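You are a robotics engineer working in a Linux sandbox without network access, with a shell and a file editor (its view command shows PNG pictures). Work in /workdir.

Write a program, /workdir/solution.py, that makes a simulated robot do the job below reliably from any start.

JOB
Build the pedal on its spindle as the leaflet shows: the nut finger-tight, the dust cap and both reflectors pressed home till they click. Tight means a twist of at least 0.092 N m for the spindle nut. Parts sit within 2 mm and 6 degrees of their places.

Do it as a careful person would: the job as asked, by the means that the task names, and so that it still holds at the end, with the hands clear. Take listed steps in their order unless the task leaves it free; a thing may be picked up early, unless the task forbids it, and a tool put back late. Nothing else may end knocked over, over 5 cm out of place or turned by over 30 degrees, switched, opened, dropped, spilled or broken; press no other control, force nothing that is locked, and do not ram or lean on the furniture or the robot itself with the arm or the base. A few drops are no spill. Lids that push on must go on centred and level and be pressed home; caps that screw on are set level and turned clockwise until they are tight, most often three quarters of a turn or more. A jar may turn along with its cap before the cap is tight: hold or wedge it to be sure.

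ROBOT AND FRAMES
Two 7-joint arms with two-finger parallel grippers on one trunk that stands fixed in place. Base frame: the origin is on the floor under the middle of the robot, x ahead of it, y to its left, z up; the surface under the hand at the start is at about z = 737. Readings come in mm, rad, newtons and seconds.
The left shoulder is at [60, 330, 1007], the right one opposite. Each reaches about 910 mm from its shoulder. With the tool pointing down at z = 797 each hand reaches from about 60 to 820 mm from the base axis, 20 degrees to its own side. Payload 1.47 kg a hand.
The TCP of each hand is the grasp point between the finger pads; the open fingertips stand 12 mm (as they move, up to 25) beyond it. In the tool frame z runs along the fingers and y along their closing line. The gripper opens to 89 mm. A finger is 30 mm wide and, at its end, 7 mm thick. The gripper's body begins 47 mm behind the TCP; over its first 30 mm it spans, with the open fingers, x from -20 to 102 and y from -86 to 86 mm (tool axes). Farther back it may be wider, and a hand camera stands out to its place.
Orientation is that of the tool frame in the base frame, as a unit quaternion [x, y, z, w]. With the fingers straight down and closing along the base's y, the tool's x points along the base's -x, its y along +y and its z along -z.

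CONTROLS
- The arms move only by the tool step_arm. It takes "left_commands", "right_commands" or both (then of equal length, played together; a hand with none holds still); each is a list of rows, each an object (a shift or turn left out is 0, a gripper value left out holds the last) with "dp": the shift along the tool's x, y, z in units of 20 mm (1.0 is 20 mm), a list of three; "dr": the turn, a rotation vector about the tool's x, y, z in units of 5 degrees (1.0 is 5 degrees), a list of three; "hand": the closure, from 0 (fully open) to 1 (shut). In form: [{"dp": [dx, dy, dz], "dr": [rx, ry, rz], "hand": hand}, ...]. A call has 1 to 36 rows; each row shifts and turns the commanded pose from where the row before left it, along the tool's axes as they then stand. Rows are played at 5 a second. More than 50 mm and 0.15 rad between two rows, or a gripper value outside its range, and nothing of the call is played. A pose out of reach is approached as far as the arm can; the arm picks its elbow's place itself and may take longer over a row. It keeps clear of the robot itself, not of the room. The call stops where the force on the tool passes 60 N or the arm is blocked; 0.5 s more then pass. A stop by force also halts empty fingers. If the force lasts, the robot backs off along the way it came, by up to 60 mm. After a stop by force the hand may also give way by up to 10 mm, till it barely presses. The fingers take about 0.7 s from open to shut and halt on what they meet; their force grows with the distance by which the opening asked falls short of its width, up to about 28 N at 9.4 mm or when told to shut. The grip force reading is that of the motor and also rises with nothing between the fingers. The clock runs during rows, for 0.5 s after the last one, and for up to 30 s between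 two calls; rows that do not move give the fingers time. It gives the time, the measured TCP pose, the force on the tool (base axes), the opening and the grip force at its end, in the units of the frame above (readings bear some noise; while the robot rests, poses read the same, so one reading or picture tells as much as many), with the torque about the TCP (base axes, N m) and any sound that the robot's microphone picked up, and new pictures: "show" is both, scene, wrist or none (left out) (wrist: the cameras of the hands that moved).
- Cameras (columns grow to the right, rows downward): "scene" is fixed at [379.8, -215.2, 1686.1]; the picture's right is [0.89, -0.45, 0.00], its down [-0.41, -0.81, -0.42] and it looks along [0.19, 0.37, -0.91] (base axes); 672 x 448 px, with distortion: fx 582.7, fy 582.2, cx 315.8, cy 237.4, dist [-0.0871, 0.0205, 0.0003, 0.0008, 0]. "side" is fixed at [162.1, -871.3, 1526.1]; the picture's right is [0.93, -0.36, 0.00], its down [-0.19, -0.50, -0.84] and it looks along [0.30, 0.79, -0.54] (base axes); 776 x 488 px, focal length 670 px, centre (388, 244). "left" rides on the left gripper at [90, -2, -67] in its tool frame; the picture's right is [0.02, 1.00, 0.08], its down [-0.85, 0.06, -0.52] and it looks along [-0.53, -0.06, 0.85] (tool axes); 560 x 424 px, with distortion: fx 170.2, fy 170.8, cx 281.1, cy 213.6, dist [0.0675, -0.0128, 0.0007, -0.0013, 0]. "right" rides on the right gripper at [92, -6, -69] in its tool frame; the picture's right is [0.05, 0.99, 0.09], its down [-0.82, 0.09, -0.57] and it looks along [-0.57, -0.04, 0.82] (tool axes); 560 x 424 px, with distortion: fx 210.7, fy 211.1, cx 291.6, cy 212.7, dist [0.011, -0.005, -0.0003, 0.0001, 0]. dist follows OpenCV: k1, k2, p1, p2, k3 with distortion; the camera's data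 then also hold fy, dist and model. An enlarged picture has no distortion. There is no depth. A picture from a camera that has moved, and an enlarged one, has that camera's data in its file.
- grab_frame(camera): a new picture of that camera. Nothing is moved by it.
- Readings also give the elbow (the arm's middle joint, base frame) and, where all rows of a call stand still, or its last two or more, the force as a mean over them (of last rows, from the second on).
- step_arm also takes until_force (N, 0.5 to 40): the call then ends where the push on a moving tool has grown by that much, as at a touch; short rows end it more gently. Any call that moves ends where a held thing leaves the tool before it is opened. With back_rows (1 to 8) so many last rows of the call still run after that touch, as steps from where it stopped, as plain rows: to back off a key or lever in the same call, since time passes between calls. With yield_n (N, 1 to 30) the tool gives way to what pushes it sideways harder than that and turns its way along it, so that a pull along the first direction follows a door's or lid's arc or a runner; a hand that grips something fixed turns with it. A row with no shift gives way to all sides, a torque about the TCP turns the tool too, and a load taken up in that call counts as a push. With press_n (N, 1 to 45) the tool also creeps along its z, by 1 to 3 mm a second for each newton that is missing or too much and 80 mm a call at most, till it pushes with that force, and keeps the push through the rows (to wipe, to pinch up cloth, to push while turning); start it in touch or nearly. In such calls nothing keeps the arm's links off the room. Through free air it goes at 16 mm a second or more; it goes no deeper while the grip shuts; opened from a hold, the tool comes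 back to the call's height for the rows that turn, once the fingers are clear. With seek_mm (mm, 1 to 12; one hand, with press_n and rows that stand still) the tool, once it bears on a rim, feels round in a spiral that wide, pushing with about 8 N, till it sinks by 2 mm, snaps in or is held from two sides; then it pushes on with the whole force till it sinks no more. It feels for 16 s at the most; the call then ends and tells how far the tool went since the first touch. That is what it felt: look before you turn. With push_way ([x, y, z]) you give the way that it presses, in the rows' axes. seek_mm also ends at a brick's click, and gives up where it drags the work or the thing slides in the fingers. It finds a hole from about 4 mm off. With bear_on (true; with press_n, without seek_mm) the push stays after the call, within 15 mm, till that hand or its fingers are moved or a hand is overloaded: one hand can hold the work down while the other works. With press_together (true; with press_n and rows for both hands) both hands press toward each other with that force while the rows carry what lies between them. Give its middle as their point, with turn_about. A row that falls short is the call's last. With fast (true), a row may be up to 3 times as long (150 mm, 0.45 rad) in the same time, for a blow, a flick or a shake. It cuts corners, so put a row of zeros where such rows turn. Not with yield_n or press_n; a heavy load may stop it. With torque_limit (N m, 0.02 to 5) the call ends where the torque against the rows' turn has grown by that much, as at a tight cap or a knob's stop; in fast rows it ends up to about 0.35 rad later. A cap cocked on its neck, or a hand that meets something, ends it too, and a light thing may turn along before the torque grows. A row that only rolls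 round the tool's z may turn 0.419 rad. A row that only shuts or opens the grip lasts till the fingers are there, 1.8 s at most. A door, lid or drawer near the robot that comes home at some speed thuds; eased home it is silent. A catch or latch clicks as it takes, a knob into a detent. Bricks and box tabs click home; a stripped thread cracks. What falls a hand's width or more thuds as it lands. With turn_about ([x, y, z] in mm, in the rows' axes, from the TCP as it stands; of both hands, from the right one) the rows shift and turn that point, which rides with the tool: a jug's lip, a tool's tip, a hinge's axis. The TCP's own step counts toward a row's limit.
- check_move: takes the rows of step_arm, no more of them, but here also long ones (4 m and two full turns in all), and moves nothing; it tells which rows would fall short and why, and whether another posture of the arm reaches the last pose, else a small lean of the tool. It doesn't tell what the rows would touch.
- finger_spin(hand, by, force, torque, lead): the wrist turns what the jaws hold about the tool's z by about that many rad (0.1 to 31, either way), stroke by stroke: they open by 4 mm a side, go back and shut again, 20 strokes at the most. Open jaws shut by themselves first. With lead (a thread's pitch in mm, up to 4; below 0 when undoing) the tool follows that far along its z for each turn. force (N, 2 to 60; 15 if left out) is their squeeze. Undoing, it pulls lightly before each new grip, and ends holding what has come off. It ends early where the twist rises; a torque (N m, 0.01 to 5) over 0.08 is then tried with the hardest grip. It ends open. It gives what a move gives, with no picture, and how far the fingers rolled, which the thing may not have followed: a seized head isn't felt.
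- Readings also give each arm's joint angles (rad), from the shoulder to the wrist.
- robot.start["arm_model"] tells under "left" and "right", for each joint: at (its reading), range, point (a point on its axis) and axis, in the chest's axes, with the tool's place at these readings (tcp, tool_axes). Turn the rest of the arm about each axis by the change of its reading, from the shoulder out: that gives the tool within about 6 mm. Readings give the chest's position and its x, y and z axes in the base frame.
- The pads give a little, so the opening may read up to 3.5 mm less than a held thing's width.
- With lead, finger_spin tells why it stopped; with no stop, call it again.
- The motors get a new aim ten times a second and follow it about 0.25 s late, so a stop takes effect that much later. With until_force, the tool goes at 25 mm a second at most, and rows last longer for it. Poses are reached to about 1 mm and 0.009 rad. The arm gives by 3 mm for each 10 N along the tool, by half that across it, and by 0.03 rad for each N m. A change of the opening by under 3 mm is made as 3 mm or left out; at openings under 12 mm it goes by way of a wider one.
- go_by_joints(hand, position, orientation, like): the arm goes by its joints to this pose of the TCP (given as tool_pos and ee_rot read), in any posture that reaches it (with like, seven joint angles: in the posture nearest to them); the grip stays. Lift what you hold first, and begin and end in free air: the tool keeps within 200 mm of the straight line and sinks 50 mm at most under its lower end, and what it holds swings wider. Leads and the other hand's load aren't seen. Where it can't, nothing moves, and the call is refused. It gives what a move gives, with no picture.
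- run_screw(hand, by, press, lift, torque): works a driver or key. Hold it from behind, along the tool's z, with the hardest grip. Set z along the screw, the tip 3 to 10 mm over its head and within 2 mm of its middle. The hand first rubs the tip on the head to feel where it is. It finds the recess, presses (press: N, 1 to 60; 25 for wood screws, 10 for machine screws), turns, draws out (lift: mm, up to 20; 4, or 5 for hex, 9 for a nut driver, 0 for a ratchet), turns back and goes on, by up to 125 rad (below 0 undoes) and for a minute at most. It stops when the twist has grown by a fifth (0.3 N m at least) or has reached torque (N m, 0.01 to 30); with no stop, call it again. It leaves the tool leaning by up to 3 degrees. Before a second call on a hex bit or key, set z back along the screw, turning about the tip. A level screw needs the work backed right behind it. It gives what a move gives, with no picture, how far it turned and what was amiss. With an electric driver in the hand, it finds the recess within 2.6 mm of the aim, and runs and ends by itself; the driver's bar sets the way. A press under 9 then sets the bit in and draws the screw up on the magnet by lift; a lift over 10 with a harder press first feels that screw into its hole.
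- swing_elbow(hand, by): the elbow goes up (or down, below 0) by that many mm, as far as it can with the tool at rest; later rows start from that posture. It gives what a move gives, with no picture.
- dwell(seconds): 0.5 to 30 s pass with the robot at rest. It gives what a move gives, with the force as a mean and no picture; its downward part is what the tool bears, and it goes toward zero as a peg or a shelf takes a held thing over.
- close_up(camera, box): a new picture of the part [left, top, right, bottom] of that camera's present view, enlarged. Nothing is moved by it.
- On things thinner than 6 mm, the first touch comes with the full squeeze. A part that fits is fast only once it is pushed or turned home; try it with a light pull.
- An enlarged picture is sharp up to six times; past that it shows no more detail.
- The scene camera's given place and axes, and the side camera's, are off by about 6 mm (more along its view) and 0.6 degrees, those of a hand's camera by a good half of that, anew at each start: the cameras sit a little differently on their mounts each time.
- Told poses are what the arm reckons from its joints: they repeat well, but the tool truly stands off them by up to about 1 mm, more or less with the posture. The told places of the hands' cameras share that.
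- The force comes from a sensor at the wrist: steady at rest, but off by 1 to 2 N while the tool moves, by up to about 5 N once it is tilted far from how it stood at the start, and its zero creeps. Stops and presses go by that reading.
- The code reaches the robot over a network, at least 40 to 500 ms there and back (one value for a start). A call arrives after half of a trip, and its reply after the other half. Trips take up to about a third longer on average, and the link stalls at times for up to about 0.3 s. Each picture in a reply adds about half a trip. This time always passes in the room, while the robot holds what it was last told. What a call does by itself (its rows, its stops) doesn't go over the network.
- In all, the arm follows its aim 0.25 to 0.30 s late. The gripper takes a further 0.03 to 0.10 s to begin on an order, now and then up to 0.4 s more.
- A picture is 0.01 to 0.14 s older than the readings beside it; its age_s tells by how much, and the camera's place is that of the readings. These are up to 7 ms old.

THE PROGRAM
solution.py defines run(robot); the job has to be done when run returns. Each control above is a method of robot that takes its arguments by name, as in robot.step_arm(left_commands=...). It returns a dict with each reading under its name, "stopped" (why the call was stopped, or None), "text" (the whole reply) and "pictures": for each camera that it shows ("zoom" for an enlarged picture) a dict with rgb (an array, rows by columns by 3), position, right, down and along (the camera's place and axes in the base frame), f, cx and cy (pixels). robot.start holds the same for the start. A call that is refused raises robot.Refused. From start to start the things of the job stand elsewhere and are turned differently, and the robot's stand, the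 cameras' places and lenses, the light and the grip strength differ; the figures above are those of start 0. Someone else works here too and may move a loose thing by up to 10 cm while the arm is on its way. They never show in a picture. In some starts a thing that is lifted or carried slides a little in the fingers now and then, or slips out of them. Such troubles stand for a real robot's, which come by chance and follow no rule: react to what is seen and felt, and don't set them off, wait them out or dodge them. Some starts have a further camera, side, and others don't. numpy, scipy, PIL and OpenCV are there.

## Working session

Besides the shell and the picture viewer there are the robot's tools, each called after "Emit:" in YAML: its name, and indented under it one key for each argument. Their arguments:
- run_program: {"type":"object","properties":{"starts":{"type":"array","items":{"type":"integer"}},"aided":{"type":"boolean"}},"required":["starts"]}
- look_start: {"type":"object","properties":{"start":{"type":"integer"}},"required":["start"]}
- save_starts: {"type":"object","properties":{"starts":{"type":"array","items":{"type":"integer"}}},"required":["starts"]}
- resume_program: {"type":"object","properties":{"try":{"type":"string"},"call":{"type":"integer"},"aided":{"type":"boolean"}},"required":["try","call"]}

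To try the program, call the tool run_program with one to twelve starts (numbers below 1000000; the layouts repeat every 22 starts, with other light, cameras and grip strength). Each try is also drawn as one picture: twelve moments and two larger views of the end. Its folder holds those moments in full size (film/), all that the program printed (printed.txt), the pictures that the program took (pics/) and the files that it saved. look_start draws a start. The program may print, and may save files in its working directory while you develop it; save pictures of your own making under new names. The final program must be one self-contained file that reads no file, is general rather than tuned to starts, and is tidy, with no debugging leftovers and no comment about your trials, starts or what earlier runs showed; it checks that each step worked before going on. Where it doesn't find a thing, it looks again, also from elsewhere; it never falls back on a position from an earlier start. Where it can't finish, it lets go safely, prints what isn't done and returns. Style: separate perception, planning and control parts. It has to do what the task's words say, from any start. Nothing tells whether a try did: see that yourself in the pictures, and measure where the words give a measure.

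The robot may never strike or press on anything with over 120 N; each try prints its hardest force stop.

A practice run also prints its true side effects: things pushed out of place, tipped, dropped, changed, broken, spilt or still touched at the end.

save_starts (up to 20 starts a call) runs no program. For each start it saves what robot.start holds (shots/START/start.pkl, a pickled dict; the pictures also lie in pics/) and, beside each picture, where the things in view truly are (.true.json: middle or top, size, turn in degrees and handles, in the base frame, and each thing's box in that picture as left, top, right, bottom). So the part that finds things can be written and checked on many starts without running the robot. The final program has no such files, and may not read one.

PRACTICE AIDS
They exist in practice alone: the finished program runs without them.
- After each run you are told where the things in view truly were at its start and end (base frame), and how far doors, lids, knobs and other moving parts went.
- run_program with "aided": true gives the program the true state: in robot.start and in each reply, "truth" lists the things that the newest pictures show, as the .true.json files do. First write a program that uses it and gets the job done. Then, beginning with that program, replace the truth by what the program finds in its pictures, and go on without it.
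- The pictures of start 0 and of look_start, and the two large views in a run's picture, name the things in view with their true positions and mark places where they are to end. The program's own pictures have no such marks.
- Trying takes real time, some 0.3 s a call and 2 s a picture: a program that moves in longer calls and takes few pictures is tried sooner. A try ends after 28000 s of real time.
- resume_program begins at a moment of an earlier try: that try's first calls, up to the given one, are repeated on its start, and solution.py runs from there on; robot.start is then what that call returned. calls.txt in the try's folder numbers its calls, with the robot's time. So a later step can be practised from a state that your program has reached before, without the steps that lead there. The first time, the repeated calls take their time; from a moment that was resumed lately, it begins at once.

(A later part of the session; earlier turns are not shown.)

```bash
cd /workdir && cat src/40_planning.py dev/log.py tools/lg.sh
```

```text
# ---------------------------------------------------------------------------------------------
# Planning: reach, clearance and routes
# ---------------------------------------------------------------------------------------------

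DOWN = turn(y=180)
EYE = np.array([90.0, 0.0, -67.0])  # about where a hand's camera sits in the tool frame
STANDOFF = 30.0  # how far the open hand backs off along its fingers
LANE = -170, 390  # how far to its own side a wrist may be, between the parked arm and a wall
# Room kept (sideways, underneath) round the fingers, the hand, and the middle line of the arm.
TIGHT = (1.4, 0.6), (8, 5), (62, 58)
ROOMY = (6, 0.6), (20, 18), (85, 80)
TRAVEL = (14, 14), (20, 18), (85, 80)


def carried(tools, points):
    """These points of the tool frame for each of many tool poses."""
    tools = np.float32(tools)
    return np.float32(points) @ tools[:, :3, :3].transpose(0, 2, 1) + tools[:, None, :3, 3]


def posture(shoulder, tools):
    """Where the forearm ends for these tool poses, and how far the last joint is off its middle."""
    x, y, z, tcp = np.moveaxis(tools[..., :3, :], -1, 0)
    behind = tcp - 247 * z
    inward = unit((shoulder - behind) * [1, 1, 0])
    inward = inward - (z - UP) * (dot(z, inward) / np.maximum(1 - z[..., 2], 1e-6))[..., None]
    return behind + 76 * inward, np.degrees(np.arctan2(-dot(inward, y), -dot(inward, x)))


def effort(shoulder, tools, rise):
    """How awkward these tool poses are, if the hand is also to rise from them; infinite where out of reach."""
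    wrist, twist = posture(shoulder, tools)
    stretch = np.maximum(length(wrist - shoulder), length(wrist + rise * UP - shoulder))
    under, roll, drop = np.degrees(np.arcsin(np.clip(-np.moveaxis(tools[..., 2, :3], -1, 0), -1, 1)))
    cost = (((90 - drop) / 35) ** 2 + (np.maximum(under, 0) / 25) ** 2 + (roll / 6) ** 2 + (twist / 100) ** 2
            + (np.maximum(stretch - 610, 0) / 25) ** 2 + (np.maximum(400 - stretch, 0) / 60) ** 2)
    possible = (stretch < 644) & (drop > 24) & (abs(twist) < 150) & (abs(roll) < 14)
    outward = np.sign(shoulder[1]) * np.array([wrist[..., 1], (tools @ [0, 0, -160, 1])[..., 1]])
    return np.where(possible & (outward.min(0) > LANE[0]) & (outward.max(0) < LANE[1]), cost, np.inf)


class Room:
    """The scene as maps of heights. A hand that is above them all can also rise straight up."""

    def __init__(self, scene, without=None):
        self.table = scene.table
        self.points = np.vstack([apply(pose, shape.cloud) for shape, pose in scene.things(without and without.shape)])
        self.corner, self.reliefs = self.points[:, :2].min(0) - 120, {}

    def heights(self, points, margin):
        """The height of the tallest thing within the margin of each point."""
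        cell = max(1.0, margin / 6)
        if margin not in self.reliefs:
            cells = ((self.points[:, :2] - self.corner) / cell).astype(int)
            relief = np.full(cells.max(0) + int(120 / cell), self.table, np.float32)
            np.maximum.at(relief, tuple(cells.T), np.float32(self.points[:, 2]))
            ticks = np.arange(-6, 7) * cell
            self.reliefs[margin] = cv2.dilate(relief, np.uint8(np.hypot(ticks, ticks[:, None]) < margin + 0.1))
        relief = self.reliefs[margin]
        cells = ((points[..., :2] - np.float32(self.corner)) / np.float32(cell)).astype(np.int32)
        return relief[cells[..., 0].clip(0, len(relief) - 1), cells[..., 1].clip(0, relief.shape[1] - 1)]

    def lift(self, shoulder, tools, opening, margins, load=()):
        """How far each tool pose must rise for the arm, the hand and the points of its load to be clear."""
        jaws, hand = hand_points(round(opening))
        wrist = posture(shoulder, tools)[0]
        forearm = wrist[:, None] + unit(shoulder - wrist)[:, None] * np.arange(0, 201, 40)[:, None]
        arm = np.hstack([carried(tools, np.outer([-150, -180, -215, -247], UP)), forearm])
        groups = carried(tools, np.vstack([jaws, *load])), carried(tools, hand), arm
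        return np.max([(self.heights(points, side) - points[..., 2]).max(1) + under
                       for points, (side, under) in zip(groups, margins)], axis=0)

    def crowding(self, shoulder, tools, opening):
        """The cost of working this close to other things; infinite where the hand would touch them."""
        costs, free = np.full(len(tools), np.inf), np.arange(len(tools))
        for back in (0, STANDOFF):
            free = free[self.lift(shoulder, tools[free] @ shift(z=-back), opening, TIGHT) <= 0]
        sight = carried(tools[free], np.linspace(UP * 20, EYE, 20)[4:])
        costs[free] = (0.12 * self.lift(shoulder, tools[free], opening, ROOMY).clip(0, 20)
                       + (self.heights(sight, 6) > sight[..., 2] + 15).mean(1))
        return costs


def sweep(shoulder, start, end, twist=0.0, step=30.0):
    """Poses on the straight line from start to end, turning the way round that the last joint allows.

    Twist is about how far that joint is off its middle at the start.
    """
    ends = []
    for pose, hint in ((start, twist), (end, 0.0)):
        lean = turn_onto(-UP, pose[:3, 2])
        natural = heading(apply(pose, -247 * UP) - shoulder) + hint
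        facing = natural + wrapped(heading(pose[:3, 0] @ lean[:3, :3]) - natural)
        ends.append(np.array([*place(pose), *rotation_vector(lean), facing]))
    change = ends[1] - ends[0]
    count = int(max(length(change[:3]), 3.8 * (length(change[3:6]) + abs(change[6]))) / step) + 1
    return [nudge(values) @ turn(z=values[6] + 180) @ DOWN for values in np.linspace(*ends, count + 1)]


def route(room, shoulder, start, end, opening, load, twist):
    """The corners of a way to the end: straight if that is clear, else up, across and down."""
    tools = np.array(sweep(shoulder, start, end, twist, 8))
    lift = room.lift(shoulder, tools, opening, TRAVEL, load)
    if length((place(end) - place(start))[:2]) > 110:  # far enough to meet something that has been moved
        lowest = carried(tools, np.vstack([*hand_points(round(opening)), *load]))[..., 2].min(1)
        lift = np.maximum(lift, room.table + 110 - lowest)
    if lift.max() <= 0:
        return [end]
    height = (tools[:, 2, 3] + lift).max() + 2
    return [shift(z=max(height - pose[2, 3], 3)) @ pose for pose in (start, end) if pose[2, 3] < height] + [end]


def viewpoints(room, shoulder, tool, opening, load):
    """Two poses above this one and side by side, from which its camera sees what the fingers are to meet."""
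    sideways = unit(tool[:3, 1] * [1, 1, 0])
    options = []
    for back, middle, half in itertools.product((30, 0, 60), (0, -30, 30, -60, 60), (40, 28)):
        offsets = back * np.cross(sideways, UP) + np.outer(middle + np.linspace(-half, half, 9), sideways)
        tools = np.array([shift(*offset) @ tool for offset in offsets])
        rise = max(30, room.lift(shoulder, tools, opening, TRAVEL, load).max() + 1)
        pair = shift(z=rise) @ tools[[0, -1]]
        stretch = length(posture(shoulder, pair)[0] - shoulder).max()
        options.append((half - rise - abs(back - 30) - 1.5 * abs(middle) - 20 * max(stretch - 640, 0), pair))
    return best_of(options)[1]


def overview(x, y, table):
    """The pose from which a hand's camera looks down on the table round this place."""
    return shift(x, y, table + 420) @ turn(z=180) @ DOWN @ turn(y=25) @ shift(*-EYE)


def parking(shoulder):
    side = np.sign(shoulder[1])
    return shift(*shoulder + [430, 35 * side, 110]) @ turn(z=180) @ DOWN @ turn(y=10)


# ---------------------------------------------------------------------------------------------
# Planning: grips, pushes and detours
# ---------------------------------------------------------------------------------------------

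LEANS = sorted({sign * lean for sign in (-1, 1) for lean in (0, 5, 10, *np.arange(15, 60, 7.5), *range(60, 151, 15))})


@dataclass(eq=False)
class Grip:
    frame: np.ndarray  # the tool's pose in the part's frame
    width: float
    opening: float
    cost: float


@dataclass(eq=False)
class Plan:
    cost: float
    side: str
    grip: Grip
    end: np.ndarray  # the tool's pose where it lets go, or where it touches
    height: float = None  # of the part above its home there; None if it is only put down for a new grip


def finger_frame(height, spin, lean, across, back, width):
    """The tool's pose that puts the point at this height on a part's axis so far across and back on the fingers."""
    return shift(z=height) @ turn(z=spin) @ DOWN @ turn(y=lean) @ shift(-across, 0, back - fingertip(width))


@functools.cache
def grips_round(shape, *holds):
    """All the ways in which the open hand fits round the shape, each with a cost for a poor hold."""
    grips = []
    for hold in holds:
        opening, middle = max(hold.width + 2 * hold.gap, 13), np.mean(hold.heights)
        along, aside = np.meshgrid(np.linspace(*hold.heights, 15) - middle, np.linspace(-1, 1, 5) * hold.flat)
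        for spin, lean, across, back in itertools.product(hold.headings, LEANS, (0, -7, 7, -13, 13),
                                                          (1.2, 2.7, 4.5, 7.5, 12)):
            on_pad = complex(back, across) + (along + 1j * aside).ravel() * np.exp(1j * np.radians(lean))
            beyond = np.column_stack([abs(on_pad.imag) - 12.06, 3.84 - on_pad.real])
            inset = 2.5 - length(np.maximum(beyond, 0)) - np.minimum(beyond.max(1), 0)  # from the pad's rim
            if (inset > 0).mean() < (0.2 if hold.flat else 0.35):
                continue
            frame = finger_frame(middle, spin, lean, across, back, hold.width)
            local = apply(inverse(frame), shape.points[::5])
            if not (shape.contains(apply(frame, hand_points(round(opening + 1))[0])).any()
                    or any(((local > b.low - 4) & (local < b.high + 4)).all(1).any() for b in hand_shapes(round(opening)))):
                grips.append(Grip(frame, hold.width, opening, hold.cost + 3 * np.exp(-inset.clip(0) / 4).mean()))
    return grips


def grips_on(part):
    return grips_round(part.shape, *part.holds)


def pushes_on(part):
    """The ways of setting the fingers' ends or corners just above the part's top."""
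    grips = []
    for lean in np.radians([lean for lean in LEANS if abs(lean) < 55]):
        frame = finger_frame(part.shape.high[2] + 3, 0, np.degrees(lean), -12 * np.sign(lean) - 4 * np.sin(lean),
                             4 - 4 * np.cos(lean), part.seat.opening)
        skid = 1.3 * frame[0, 2]  # leaning fingers slide forward under load
        grips.append(Grip(shift(x=-skid) @ frame, 0, part.seat.opening + 5, 0.5 * bool(lean)))
    return grips


def aim(scene, part, held, tool, height):
    """The tool's pose, close to this one, that holds the part upright at this height above its home."""
    home = scene.home(part) @ shift(z=height)
    held = max((held @ s for s in part.symmetries), key=lambda h: np.trace((inverse(home) @ tool @ h)[:3, :3]))
    if not part.keyed:
        home = placed(turn_onto((tool @ held)[:3, 2], UP) @ tool @ held, place(home))
    return home @ inverse(held)


class Planner:
    def __init__(self, scene, shoulders):
        self.scene, self.shoulders, self.failures = scene, shoulders, []

    def avoid(self, side, tool):
        """Makes later plans prefer other poses to this one."""
        self.failures.append((side, tool))

    def rate(self, room, side, grips, poses, rise):
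        """For each grip: its lowest cost on a part in any of these poses, and which pose that is."""
        if not grips:
            return np.zeros(0), np.zeros(0, int)
        shoulder, openings = self.shoulders[side], np.array([grip.opening for grip in grips])
        tools = np.array(poses) @ np.array([grip.frame for grip in grips])[:, None]
        costs = effort(shoulder, tools, rise)
        for failed in (tool for hand, tool in self.failures if hand == side):
            alike = dot(tools[..., :3, :3], failed[:3, :3]).sum(-1) > 2.8
            costs += 2.0 * (alike & (length(tools[..., :3, 3] - place(failed)) < 40))
        for opening in set(openings):
            chosen = np.isfinite(costs) & (openings == opening)[:, None]
            costs[chosen] += np.concatenate([room.crowding(shoulder, batch, opening)
                                             for batch in np.array_split(tools[chosen], chosen.sum() // 500 + 1)])
        return costs.min(1), costs.argmin(1)

    def pickings(self, room, side, part, grips, pose):
        """The grips by which this hand can take the part from a pose, with the cost of that added."""
        costs, which = self.rate(room, side, grips, [pose @ s for s in part.symmetries], 110)
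        return [replace(grip, frame=part.symmetries[k] @ grip.frame, cost=grip.cost + cost)
                for grip, cost, k in zip(grips, costs, which) if np.isfinite(cost)]

    def mountings(self, room, side, part, grips):
        """The plans that take the part, held by one of these grips, onto its seat."""
        plans = []
        for rank, height in enumerate(part.seat.release):
            poses = [self.scene.home(part) @ shift(z=height) @ s for s in (part.symmetries if part.keyed else spins(15))]
            costs, which = self.rate(room, side, grips, poses, part.seat.mouth - height + 20)
            plans += [Plan(grip.cost + cost + 5 * rank, side, grip, poses[k] @ grip.frame, height)
                      for grip, cost, k in zip(grips, costs, which) if np.isfinite(cost)]
        return plans

    def free_spots(self, room, part):
        """A few places on the bare table, well apart from everything and from each other."""
        spots = np.array([(x, y, room.table) for x in range(420, 701, 20) for y in range(-340, 341, 20)])
        spots = spots[room.heights(spots, min(part.shape.radius + 45, 100)) < room.table + 1]
        chosen = []
        for spot in sorted(spots, key=lambda spot: length(spot[:2] - [500, 0])):
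            if all(length(spot - other) > 150 for other in chosen):
                chosen.append(spot)
        return chosen[:4]

    def detours(self, room, part, starts):
        """The plans that put the part down where a new grip gets further with it."""
        endings = {side: [replace(plan.grip, cost=plan.cost) for plan in self.mountings(room, side, part, grips_on(part))]
                   for side in self.shoulders}
        rests = [rest @ flip for rest in part.rests[::3] for flip in part.flips if tilt(rest @ flip) < 100]
        plans = []
        for spot, rest in itertools.product(self.free_spots(room, part), rests):
            pose = part.resting(rest, spot)
            onward = min([grip.cost for side in endings
                          for grip in self.pickings(room, side, part, endings[side], pose)] + [30])
            for side, grips in starts.items():
                poses = [pose @ s for s in part.symmetries]
                costs, which = self.rate(room, side, grips, poses, 110)
                plans += [Plan(grip.cost + cost + onward + 4, side, grip, poses[k] @ grip.frame)
                          for grip, cost, k in zip(grips, costs, which) if np.isfinite(cost)]
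        return plans

    def transfer(self, part, side, held=None):
        """The best way to get the part to its seat or nearer to it, or None. Side is the hand now in use."""
        room = Room(self.scene, part)
        starts = {side: [held]} if held else {
            hand: self.pickings(room, hand, part, grips_on(part), part.pose) for hand in self.shoulders}
        plans = [plan for hand, grips in starts.items() for plan in self.mountings(room, hand, part, grips)]
        if all(plan.cost > 14 for plan in plans):
            plans += self.detours(room, part, starts)
        return cheapest(plans, side, 0.5)

    def touch(self, part, side, grips, poses):
        """The best way to bring a hand to a mounted part by one of these grips, or None."""
        room, plans = Room(self.scene, part), []
        for hand in self.shoulders:
            costs, which = self.rate(room, hand, grips, poses, part.seat.mouth + 10)
            plans += [Plan(grip.cost + cost, hand, grip, poses[k] @ grip.frame)
                      for grip, cost, k in zip(grips, costs, which) if np.isfinite(cost)]
        return cheapest(plans, side, 2.5)

    def push(self, part, side):
        """How to press a mounted part home. If it is cocked, the fingers had best land on its high side."""
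        turns = [turn(z=a + b) for a in (0, 180) for b in (0, -20, 20, -40, 40)] if part.keyed else spins(15)
        home, grips = self.scene.home(part), []
        for grip, spin in itertools.product(pushes_on(part), turns):
            slope = dot((home @ spin)[:3, 0], part.pose[:3, 2]) * -np.sign(part.pose[2, 2])
            grips.append(replace(grip, frame=spin @ shift(x=np.clip(17 * slope, -3, 3)) @ grip.frame,
                                 cost=grip.cost + 4 * abs(slope)))
        return self.touch(part, side, grips, [home])

    def tighten(self, nut, side):
        width = nut.holds[0].width
        grip = Grip(finger_frame(2.0, 0, 0, 0, 0, width), width, width + 9, 0)
        pose = placed(upright(nut.pose, np.zeros(3)), place(self.scene.home(nut)))
        return self.touch(nut, side, [grip], [pose @ s for s in nut.symmetries])

    def swivel(self, body, side, angle):
        """How to take the mounted body by its collar, so as to turn it by this angle."""
        width = body.holds[0].width
        grip = Grip(finger_frame(body.holds[0].heights[0], 0, 0, 0, 5, width), width, width + 10, 0)
        plan = self.touch(body, side, [grip], [body.pose @ turn(z=angle / 2) @ s for s in body.symmetries])
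        return plan and replace(plan, end=about(place(body.pose), turn(z=-angle / 2)) @ plan.end)


def cheapest(plans, side, change):
    """The best plan, or None. Change is the cost of using the other hand."""
    return min(plans, key=lambda plan: plan.cost + change * (plan.side != side), default=None)

# ---- dev logging (not part of the final program) ----
import time, pickle, sys
from PIL import Image
np.set_printoptions(precision=2, suppress=True, linewidth=220)
_T0=time.time(); _W=[None]; _N=[0]; _LOG=open('log.txt','w')
def _p(*a):
    w=_W[0]; print(f"[{time.time()-_T0:.0f}/{time.process_time():.0f}/{w.arm.reply['time_s'] if w else 0:.0f}]",*a,file=_LOG,flush=True)
def _pose(P): return 'None' if P is None else f"{place(P)} yaw {heading(P[:3,0]):.1f} tilt {tilt(P):.1f}"
def _tool(P): return f"{place(P).round(0)} face {heading(np.cross(UP,P[:3,1])*-1):.0f} lean {np.degrees(np.arcsin(P[2,0])):.0f} roll {np.degrees(np.arcsin(P[2,1])):.0f}"
def _wrap(owner,name,after=None,before=None):
    f=owner[name] if isinstance(owner,dict) else getattr(owner,name)
    def g(*a,**k):
        if before: before(*a,**k)
        r=f(*a,**k)
        if after: after(r,*a,**k)
        return r
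    if isinstance(owner,dict): owner[name]=g
    else: setattr(owner,name,g)
_G=globals(); _SC=[]; _LAST={}
_wrap(Worker,'__init__',lambda r,s,robot:_W.__setitem__(0,s))
def _look(v,s,points):
    _N[0]+=1; v.n=_N[0]
    pickle.dump(dict(jpg=cv2.imencode('.png',v.rgb.astype(np.uint8))[1],f=v.focal,c=v.centre,pose=v.pose,tool=s.arm.pose,width=s.arm.width,side=s.arm.side,
      held=s.part and (s.part.name,s.grip.frame),
      scene=s.scene and dict(block=s.scene.block,scale=s.scene.scale,leaflet=s.scene.leaflet,parts=[(p.pose,p.mounted) for p in s.scene.parts])),open(f'v{v.n:03d}.pkl','wb'))
_wrap(Worker,'look',_look)
def _mark(v,shape,pose,sc):
    w=_W[0]; name=next((p.name for p in w.scene.parts if p.shape is shape),'block') if w.scene else 'block0'
    _LAST.setdefault(v.n,{})[name]=(pose,sc); pickle.dump(_LAST,open('fits.pkl','wb'))
_wrap(_G,'match',lambda r,v,shape,*a,**k:(_SC.append(f'v{v.n}:{r[0]:.2f}'),_mark(v,shape,r[1],r[0])))
_wrap(_G,'measure',lambda r,vs,shape,*a,**k:(_SC.append(f'={r[0]:.2f} t{tilt(r[1]):.1f}'),[_mark(v,shape,r[1],r[0]) for v in vs]))
def _sc():
    s=' '.join(_SC); _SC.clear(); return s
def _truth(name):
    w=_W[0]; key={'seal':'pedal seal','red bearing':'red sealed','green bearing':'green sealed','body':'pedal body','nut':'spindle nut','first reflector':'reflector','second reflector':'reflector'}.get(name,name)
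    return [(t['centre'],t['yaw'],t['tilt']) for t in _TR[0] if key in t['name']] or ''
_TR=[[]]
_wrap(_G,'camera_error',lambda r,s:_p('calib',round(r[0],2),place(r[1]@s[0][0].pose)-s[0][0].eye,rotation_vector(r[1])))
_wrap(_G,'sight_block',lambda r,*a:_p('sight_block',a[1],_sc()))
_wrap(_G,'size_block',lambda r,*a:_p('size_block',_pose(r[0]),round(r[1],4),_truth('block')))
_wrap(_G,'track_board',lambda r,v,sc:_p('track',_pose(sc.board),_pose(sc.block),_sc()))
_wrap(_G,'find_leaflet',lambda r,v,sc:_p('leaflet',f'v{v.n}',_pose(r)))
_wrap(_G,'recognise',lambda r,v,sc,part,pt:_p('recognise',part.name,pt,'->',round(r[0],2),_pose(r[1]),_sc(),_truth(part.name)))
_wrap(_G,'measure_loose',lambda r,v,sc,part:_p('loose',part.name,r,part.middle,_pose(part.pose),'table',round(sc.table,1),_sc(),_truth(part.name)))
_wrap(_G,'measure_fixture',lambda r,v,sc:_p('fixture',r,_pose(sc.block),('body '+_pose(inverse(sc.block@sc.body.seat.home)@sc.body.pose)) if sc.body.mounted else '',_sc()))
_wrap(_G,'measure_mounted',lambda r,v,sc,part:_p('mounted',part.name,r,_pose(inverse(sc.home(part))@part.pose),'high',round(heading(-part.pose[:3,2])),_sc(),_truth(part.name)))
_wrap(_G,'measure_held',lambda r,v,tool,part,e,*a:_p('held',*(('None',) if r is None else ('d(tool)',place(r)-place(e),'rot',rotation_vector(r@inverse(e)))),_sc()))
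def _plan(kind):
    return lambda r,s,part,*a:_p(kind,part.name,None if r is None else f"{r.side} cost {r.cost:.1f} w {r.grip.width:.0f} "+(f"pick {_tool(part.pose@r.grip.frame)} " if kind=='transfer' and len(a)<2 else '')+f"end {_tool(r.end)} h {r.height} foot {place(inverse(r.grip.frame))}")
for _k in('transfer','touch'): _wrap(Planner,_k,_plan(_k))
_PR=[None]
def _note(r,s,control,**k):
    reply=s.reply
    ex=[l[:200] for l in reply['text'].split('\n') if l and not l.startswith(('left_','right_','chest','time_s','left joints','right joints','stops so far','hardest press'))]
    if _PR[0] is not None:
        F=s.force-_PR[0][1]; _PR[0][2].append(f"{_PR[0][0]-s.measured[2,3]:.1f}:{F[2]:.0f}({F[0]:.0f},{F[1]:.0f})".replace('-0,','0,').replace('-0)','0)').replace('(0,0)','').replace(':-0',':0')+(str(ex) if ex else ''))
    elif ex and not _SW[0]: _p('   reply',s.side,ex,_tool(s.measured),'w',s.width,'F',s.force)
_wrap(Arm,'call',_note)
_SW=[0]; _EL=[0]
_wrap(Arm,'raise_elbow',lambda r,s:_SW.__setitem__(0,0),lambda s:_SW.__setitem__(0,1))
def _elb(r,s,c,**k):
    e=s.reply['left_elbow'][1]
    if e>410 and abs(e-_EL[-1])>12: _p('ELBOW',s.reply['left_elbow'],np.degrees(s.reply['left_joint angles']).round(0),_tool(s.pose),list(k)[-1]); _EL.append(e)
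    _EL[0]=max(_EL[0],e)
_EL.append(0); _wrap(Arm,'call',_elb)
_wrap(Arm,'unwind',lambda r,s,p:_p('UNWIND',s.side,s.joints.round(0)))
_wrap(_G,'gauge',lambda r,v,sc,p:_SC.append(f'g{sc.gauged[-1]:.3f}/{sc.scale:.3f}'))
def _pb(s,*a,**k): _PR[0]=(s.pose[2,3],s.force,[])
def _pa(name):
    def f(r,s,*a,**k):
        L=_PR[0][2]; _PR[0]=None
        L=[x for i,x in enumerate(L) if not x.endswith(':0') or i==len(L)-1]
        _p(name,np.round(a[:3],1) if name=='press' else '',r if not isinstance(r,float) else round(r,1),' '.join(L),'w',s.width)
    return f
for _k in('press','work_free','is_held_down'): _wrap(Arm,_k,_pa(_k),_pb)
_wrap(Arm,'can_play',lambda r,s,p:r or _p('cannot play',_CM[0]))
_wrap(Arm,'reached',lambda r,s,p:r or _p('not reached',place(s.measured)-place(p),rotation_vector(inverse(p)@s.measured)))
_wrap(Setback,'__init__',lambda r,s,*a:_p('SETBACK',*a))
_CM=['']
class _Spy:
    def __init__(s,r): s.r=r
    def __getattr__(s,n):
        f=getattr(s.r,n)
        if n in('start','Refused'): return f
        def g(**k):
            r=f(**k)
            if 'truth' in r and n in('close_up','grab_frame'): _TR[0]=r['truth']
            if n=='check_move': _CM[0]=r['text'][:250]
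            return r
        return g
_run=run
def run(robot):
    try: _run(_Spy(robot))
    finally: print('real',round(time.time()-_T0),'cpu',round(time.process_time()),'views',_N[0],'elbow',_EL[0])
#!/bin/sh
# tools/lg.sh run start : the log without the survey's chatter
grep -v -E "recognise|calib|sight_block|track|leaflet" /workdir/runs/$(printf %03d $1)_*start$2/log.txt | sed -E "s/; the commanded pose is now the measured one//; s/\[ +/[/g; s/ +/ /g; s/\. / /g; s/\.\]/]/g; s/ roll -?0//g; s/(h [0-9]+\.[0-9])[0-9]+/\1/; s/^\[[0-9]+\/[0-9]+\/([0-9]+)\]/\1/; s/ tilt 0.0//g; s/v([0-9]+):/\1:/g; s/ \[\(\[.*$//; s/ h None//; s/(:-?[0-9]+)\(-?[0-3],-?[0-3]\)/\1/g"
```

Emit:
run_program:
  starts: [3,4,5,6,7,8,9,11]

```text
start 3: the program ran to its end; ended at 1370 s after 891 calls; force stops 0; side effects: none; picture: runs/032_start3/film.png
truly, at the start (base frame, mm): pedal seal middle [550.0, 58.0, 757.0], turned 88.0 degrees; red sealed bearing middle [616.0, 65.0, 758.0], turned -98.0 degrees; pedal body middle [475.0, 119.0, 774.0], turned 155.0 degrees; green sealed bearing middle [586.0, -210.0, 758.0], turned -65.0 degrees; spindle nut middle [674.0, 19.0, 752.0], turned -121.0 degrees; dust cap middle [721.0, -54.0, 757.0], turned -51.0 degrees; pedal reflector middle [723.0, -135.0, 772.0], turned 88.0 degrees; pedal reflector middle [750.0, -214.0, 772.0], turned 86.0 degrees; spindle block middle [619.0, -69.0, 809.0], turned -82.0 degrees; pedal board middle [647.0, -66.0, 748.0], turned -82.0 degrees
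truly, at the end (base frame, mm): pedal seal middle [617.0, -64.0, 787.0], turned 81.0 degrees; red sealed bearing middle [617.0, -64.0, 791.0], turned -135.0 degrees; pedal body middle [617.0, -64.0, 824.0], turned 94.0 degrees; green sealed bearing middle [617.0, -64.0, 859.0], turned -74.0 degrees; spindle nut middle [617.0, -64.0, 867.0], turned -174.0 degrees; dust cap middle [617.0, -64.0, 867.0], turned -33.0 degrees; pedal reflector middle [619.0, -103.0, 827.0], turned 93.0 degrees; pedal reflector middle [614.0, -25.0, 827.0], turned 95.0 degrees
seal: fitted
red bearing: fitted
body: fitted
green bearing: fitted
nut: the hand met something on its way in
nut: it did not go on
nut: it did not go on
nut: it did not go on
nut: it did not go on
nut: it did not go on
nut: fitted
dust cap: fitted
first reflector: fitted
second reflector: fitted
real 1815 cpu 168 views 138 elbow 415.1

start 4: the program ran to its end; ended at 1067 s after 656 calls; force stops 0; side effects: inner bearing was dropped, not set down; picture: runs/032_start4/film.png
truly, at the start (base frame, mm): pedal seal middle [573.0, 102.0, 755.0], turned 98.0 degrees; red sealed bearing middle [642.0, 99.0, 756.0], turned 65.0 degrees; pedal body middle [816.0, 156.0, 750.0], turned -74.0 degrees; green sealed bearing middle [559.0, -178.0, 757.0], turned 89.0 degrees; spindle nut middle [648.0, -135.0, 750.0], turned -100.0 degrees; dust cap middle [644.0, 140.0, 756.0], turned 137.0 degrees; pedal reflector middle [730.0, -159.0, 771.0], turned 82.0 degrees; pedal reflector middle [716.0, -207.0, 771.0], turned 113.0 degrees; spindle block middle [619.0, -41.0, 810.0], turned -93.0 degrees; pedal board middle [647.0, -42.0, 747.0], turned -93.0 degrees
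truly, at the end (base frame, mm): pedal seal middle [616.0, -41.0, 786.0], turned 42.0 degrees; red sealed bearing middle [616.0, -41.0, 791.0], turned -30.0 degrees; pedal body middle [616.0, -41.0, 825.0], turned -91.0 degrees; green sealed bearing middle [616.0, -41.0, 861.0], turned 102.0 degrees; spindle nut middle [616.0, -41.0, 869.0], turned 144.0 degrees; dust cap middle [634.0, 207.0, 744.0], turned -141.0 degrees; pedal reflector middle [723.0, -156.0, 771.0], turned 82.0 degrees; pedal reflector middle [709.0, -205.0, 771.0], turned 113.0 degrees
seal: fitted
red bearing: fitted
body: fitted
green bearing: fitted
nut: fitted
dust cap: it could not be taken from where it was last seen
dust cap: the hand met something on its way in
dust cap: no hand can get at it
dust cap: no hand can get at it
dust cap: no hand can get at it
dust cap: no hand can get at it
dust cap: no hand can get at it
dust cap: no hand can get at it
dust cap: no hand can get at it
dust cap: no hand can get at it
Stopped, as the dust cap could not be fitted. Not done: dust cap, first reflector, second reflector.
real 1318 cpu 172 views 89 elbow 473.0

start 5: the program ran to its end; ended at 1412 s after 975 calls; force stops 0; side effects: none; picture: runs/032_start5/film.png
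truly, at the start (base frame, mm): pedal seal middle [571.0, -69.0, 769.0], turned 76.0 degrees; red sealed bearing middle [566.0, 199.0, 770.0], turned 70.0 degrees; pedal body middle [738.0, -156.0, 787.0], turned -108.0 degrees; green sealed bearing middle [630.0, 201.0, 770.0], turned 90.0 degrees; spindle nut middle [614.0, 226.0, 764.0], turned -61.0 degrees; dust cap middle [632.0, -152.0, 758.0], turned 67.0 degrees; pedal reflector middle [718.0, -38.0, 784.0], turned 97.0 degrees; pedal reflector middle [724.0, -70.0, 784.0], turned 91.0 degrees; spindle block middle [619.0, 66.0, 821.0], turned -89.0 degrees; pedal board middle [647.0, 67.0, 761.0], turned -89.0 degrees
truly, at the end (base frame, mm): pedal seal middle [620.0, 67.0, 798.0], turned 85.0 degrees; red sealed bearing middle [620.0, 67.0, 803.0], turned 51.0 degrees; pedal body middle [620.0, 67.0, 835.0], turned -110.0 degrees; green sealed bearing middle [620.0, 67.0, 870.0], turned 84.0 degrees; spindle nut middle [620.0, 67.0, 878.0], turned -140.0 degrees; dust cap middle [620.0, 67.0, 879.0], turned 62.0 degrees; pedal reflector middle [440.0, 161.0, 773.0], turned 46.0 degrees; pedal reflector middle [725.0, -70.0, 784.0], turned 91.0 degrees
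seal: fitted
red bearing: fitted
body: fitted
green bearing: fitted
nut: fitted
dust cap: fitted
first reflector: the first reflector is not in the fingers
first reflector: it could not be taken from where it was last seen
first reflector: it did not go on
first reflector: it did not go on
first reflector: it did not go on
first reflector: it did not go on
first reflector: it did not go on
first reflector: it could not be taken from where it was last seen
Stopped, as the first reflector could not be fitted. Not done: first reflector, second reflector.
real 1658 cpu 147 views 148 elbow 444.0

start 6: the program ran to its end; ended at 966 s after 629 calls; force stops 0; side effects: none; picture: runs/032_start6/film.png
truly, at the start (base frame, mm): pedal seal middle [556.0, 37.0, 770.0], turned -82.0 degrees; red sealed bearing middle [540.0, 311.0, 771.0], turned -85.0 degrees; pedal body middle [602.0, 356.0, 799.0], turned 7.0 degrees; green sealed bearing middle [605.0, 315.0, 772.0], turned 107.0 degrees; spindle nut middle [668.0, 47.0, 765.0], turned -36.0 degrees; dust cap middle [743.0, 286.0, 771.0], turned 77.0 degrees; pedal reflector middle [693.0, 83.0, 785.0], turned 94.0 degrees; pedal reflector middle [693.0, 33.0, 785.0], turned 107.0 degrees; spindle block middle [600.0, 177.0, 824.0], turned -87.0 degrees; pedal board middle [628.0, 179.0, 762.0], turned -87.0 degrees
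truly, at the end (base frame, mm): pedal seal middle [599.0, 177.0, 800.0], turned -56.0 degrees; red sealed bearing middle [599.0, 177.0, 805.0], turned 44.0 degrees; pedal body middle [599.0, 177.0, 838.0], turned -87.0 degrees; green sealed bearing middle [599.0, 177.0, 874.0], turned 128.0 degrees; spindle nut middle [599.0, 177.0, 882.0], turned 51.0 degrees; dust cap middle [599.0, 177.0, 882.0], turned -53.0 degrees; pedal reflector middle [597.0, 216.0, 841.0], turned 94.0 degrees; pedal reflector middle [601.0, 137.0, 841.0], turned 92.0 degrees; spindle block middle [599.0, 177.0, 824.0], turned -86.0 degrees; pedal board middle [629.0, 178.0, 762.0], turned -87.0 degrees
seal: fitted
red bearing: fitted
body: fitted
green bearing: fitted
nut: fitted
dust cap: the dust cap is not in the fingers
dust cap: fitted
first reflector: fitted
second reflector: fitted
real 1129 cpu 135 views 109 elbow 471.0

start 7: the program ran to its end; ended at 1205 s after 718 calls; force stops 0; side effects: none; picture: runs/032_start7/film.png
truly, at the start (base frame, mm): pedal seal middle [587.0, 75.0, 770.0], turned 107.0 degrees; red sealed bearing middle [590.0, -205.0, 771.0], turned -80.0 degrees; pedal body middle [559.0, 157.0, 788.0], turned 24.0 degrees; green sealed bearing middle [654.0, 76.0, 771.0], turned -71.0 degrees; spindle nut middle [634.0, -289.0, 753.0], turned -50.0 degrees; dust cap middle [514.0, -107.0, 759.0], turned 66.0 degrees; pedal reflector middle [727.0, -168.0, 785.0], turned 93.0 degrees; pedal reflector middle [745.0, -223.0, 785.0], turned -78.0 degrees; spindle block middle [642.0, -64.0, 824.0], turned -89.0 degrees; pedal board middle [670.0, -64.0, 761.0], turned -89.0 degrees
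truly, at the end (base frame, mm): pedal seal middle [640.0, -61.0, 801.0], turned 105.0 degrees; red sealed bearing middle [640.0, -61.0, 805.0], turned -80.0 degrees; pedal body middle [640.0, -61.0, 839.0], turned -106.0 degrees; green sealed bearing middle [639.0, -61.0, 875.0], turned -77.0 degrees; spindle nut middle [640.0, -61.0, 884.0], turned -32.0 degrees; dust cap middle [639.0, -61.0, 884.0], turned 105.0 degrees; pedal reflector middle [650.0, -22.0, 842.0], turned 77.0 degrees; pedal reflector middle [629.0, -100.0, 842.0], turned -107.0 degrees
seal: fitted
red bearing: fitted
body: fitted
green bearing: fitted
nut: fitted
dust cap: fitted
first reflector: fitted
second reflector: fitted
real 1422 cpu 155 views 107 elbow 385.0

start 8: the program ran to its end; ended at 1546 s after 884 calls; force stops 0; side effects: pressed on wallx+ with the arm or base; picture: runs/032_start8/film.png
truly, at the start (base frame, mm): pedal seal middle [576.0, -236.0, 756.0], turned -101.0 degrees; red sealed bearing middle [555.0, 50.0, 757.0], turned -77.0 degrees; pedal body middle [746.0, -18.0, 787.0], turned 32.0 degrees; green sealed bearing middle [624.0, 55.0, 758.0], turned -79.0 degrees; spindle nut middle [487.0, -139.0, 739.0], turned 74.0 degrees; dust cap middle [524.0, -29.0, 757.0], turned -19.0 degrees; pedal reflector middle [751.0, -160.0, 772.0], turned 110.0 degrees; pedal reflector middle [722.0, -211.0, 772.0], turned 110.0 degrees; spindle block middle [620.0, -90.0, 812.0], turned -86.0 degrees
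truly, at the end (base frame, mm): pedal seal middle [622.0, -88.0, 788.0], turned -85.0 degrees; red sealed bearing middle [622.0, -88.0, 793.0], turned -102.0 degrees; pedal body middle [622.0, -88.0, 827.0], turned 96.0 degrees; green sealed bearing middle [622.0, -88.0, 865.0], turned -87.0 degrees; spindle nut middle [622.0, -88.0, 873.0], turned -110.0 degrees; dust cap middle [622.0, -88.0, 874.0], turned -147.0 degrees; pedal reflector middle [617.0, -47.0, 831.0], turned 97.0 degrees; pedal reflector middle [627.0, -129.0, 830.0], turned 94.0 degrees
seal: fitted
red bearing: the left hand did not get where it was sent
red bearing: the left hand did not get where it was sent
red bearing: the left hand did not get where it was sent
red bearing: the left hand did not get where it was sent
red bearing: the left hand did not get where it was sent
red bearing: the left hand did not get where it was sent
red bearing: the left hand did not get where it was sent
red bearing: the left hand did not get where it was sent
red bearing: the left hand did not get where it was sent
red bearing: fitted
body: fitted
green bearing: fitted
nut: fitted
dust cap: the dust cap is not in the fingers
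dust cap: fitted
first reflector: fitted
second reflector: fitted
real 1813 cpu 179 views 119 elbow 441.2

start 9: the program ran to its end; ended at 3693 s after 2380 calls; force stops 0; side effects: none; picture: runs/032_start9/film.png
truly, at the start (base frame, mm): pedal seal middle [590.0, 107.0, 752.0], turned 96.0 degrees; red sealed bearing middle [589.0, -162.0, 753.0], turned -89.0 degrees; pedal body middle [669.0, 207.0, 769.0], turned -129.0 degrees; green sealed bearing middle [655.0, 108.0, 753.0], turned -89.0 degrees; spindle nut middle [504.0, 133.0, 735.0], turned -42.0 degrees; dust cap middle [842.0, 65.0, 741.0], turned 37.0 degrees; pedal reflector middle [738.0, -100.0, 766.0], turned -94.0 degrees; pedal reflector middle [732.0, -189.0, 766.0], turned 83.0 degrees; spindle block middle [641.0, -27.0, 804.0], turned -90.0 degrees; pedal board middle [669.0, -27.0, 743.0], turned -90.0 degrees
truly, at the end (base frame, mm): pedal seal middle [648.0, -27.0, 781.0], turned 56.0 degrees; red sealed bearing middle [648.0, -27.0, 786.0], turned -110.0 degrees; pedal body middle [648.0, -27.0, 818.0], turned -174.0 degrees; green sealed bearing middle [649.0, -27.0, 854.0], turned -101.0 degrees; spindle nut middle [648.0, -27.0, 861.0], turned 84.0 degrees; dust cap middle [648.0, -27.0, 862.0], turned 139.0 degrees; pedal reflector middle [743.0, -99.0, 766.0], turned -94.0 degrees; pedal reflector middle [687.0, -23.0, 822.0], turned -174.0 degrees
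seal: fitted
red bearing: fitted
body: fitted
green bearing: fitted
nut: the hand met something on its way in
nut: the hand met something on its way in
nut: fitted
dust cap: the hand met something on its way in
dust cap: fitted
first reflector: it did not go home
first reflector: it did not go home
first reflector: it did not go home
first reflector: it did not go home
first reflector: it did not go home
first reflector: it did not go home
first reflector: it did not go home
first reflector: it did not go home
first reflector: it did not go home
first reflector: it did not go home
Stopped, as the first reflector could not be fitted. Not done: first reflector, second reflector.
real 4890 cpu 501 views 303 elbow 452.0

start 11: the program ran to its end; ended at 4457 s after 2477 calls; force stops 0; side effects: none; picture: runs/032_start11/film.png
truly, at the start (base frame, mm): pedal seal middle [508.0, -100.0, 769.0], turned 90.0 degrees; red sealed bearing middle [600.0, 169.0, 770.0], turned 83.0 degrees; pedal body middle [696.0, -64.0, 799.0], turned 113.0 degrees; green sealed bearing middle [664.0, 147.0, 770.0], turned 63.0 degrees; spindle nut middle [766.0, 86.0, 763.0], turned 81.0 degrees; dust cap middle [488.0, 128.0, 758.0], turned 150.0 degrees; pedal reflector middle [653.0, -119.0, 784.0], turned 70.0 degrees; pedal reflector middle [641.0, -142.0, 784.0], turned 81.0 degrees; spindle block middle [604.0, 18.0, 824.0], turned -109.0 degrees; pedal board middle [632.0, 8.0, 760.0], turned -109.0 degrees
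truly, at the end (base frame, mm): pedal seal middle [612.0, 14.0, 800.0], turned 135.0 degrees; red sealed bearing middle [612.0, 14.0, 805.0], turned 68.0 degrees; pedal body middle [612.0, 14.0, 839.0], turned -15.0 degrees; green sealed bearing middle [612.0, 14.0, 876.0], turned 46.0 degrees; spindle nut middle [612.0, 14.0, 884.0], turned -46.0 degrees; dust cap middle [612.0, 14.0, 884.0], turned -127.0 degrees; pedal reflector middle [651.0, 3.0, 843.0], turned 165.0 degrees; pedal reflector middle [647.0, -145.0, 784.0], turned 82.0 degrees
seal: fitted
red bearing: fitted
body: fitted
green bearing: fitted
nut: fitted
dust cap: fitted
first reflector: it did not go home
first reflector: it did not go home
first reflector: it did not go home
first reflector: it did not go home
first reflector: it did not go home
first reflector: it did not go home
first reflector: it did not go home
first reflector: it did not go home
first reflector: it did not go home
first reflector: it did not go home
Stopped, as the first reflector could not be fitted. Not done: first reflector, second reflector.
real 5538 cpu 459 views 298 elbow 507.0
```

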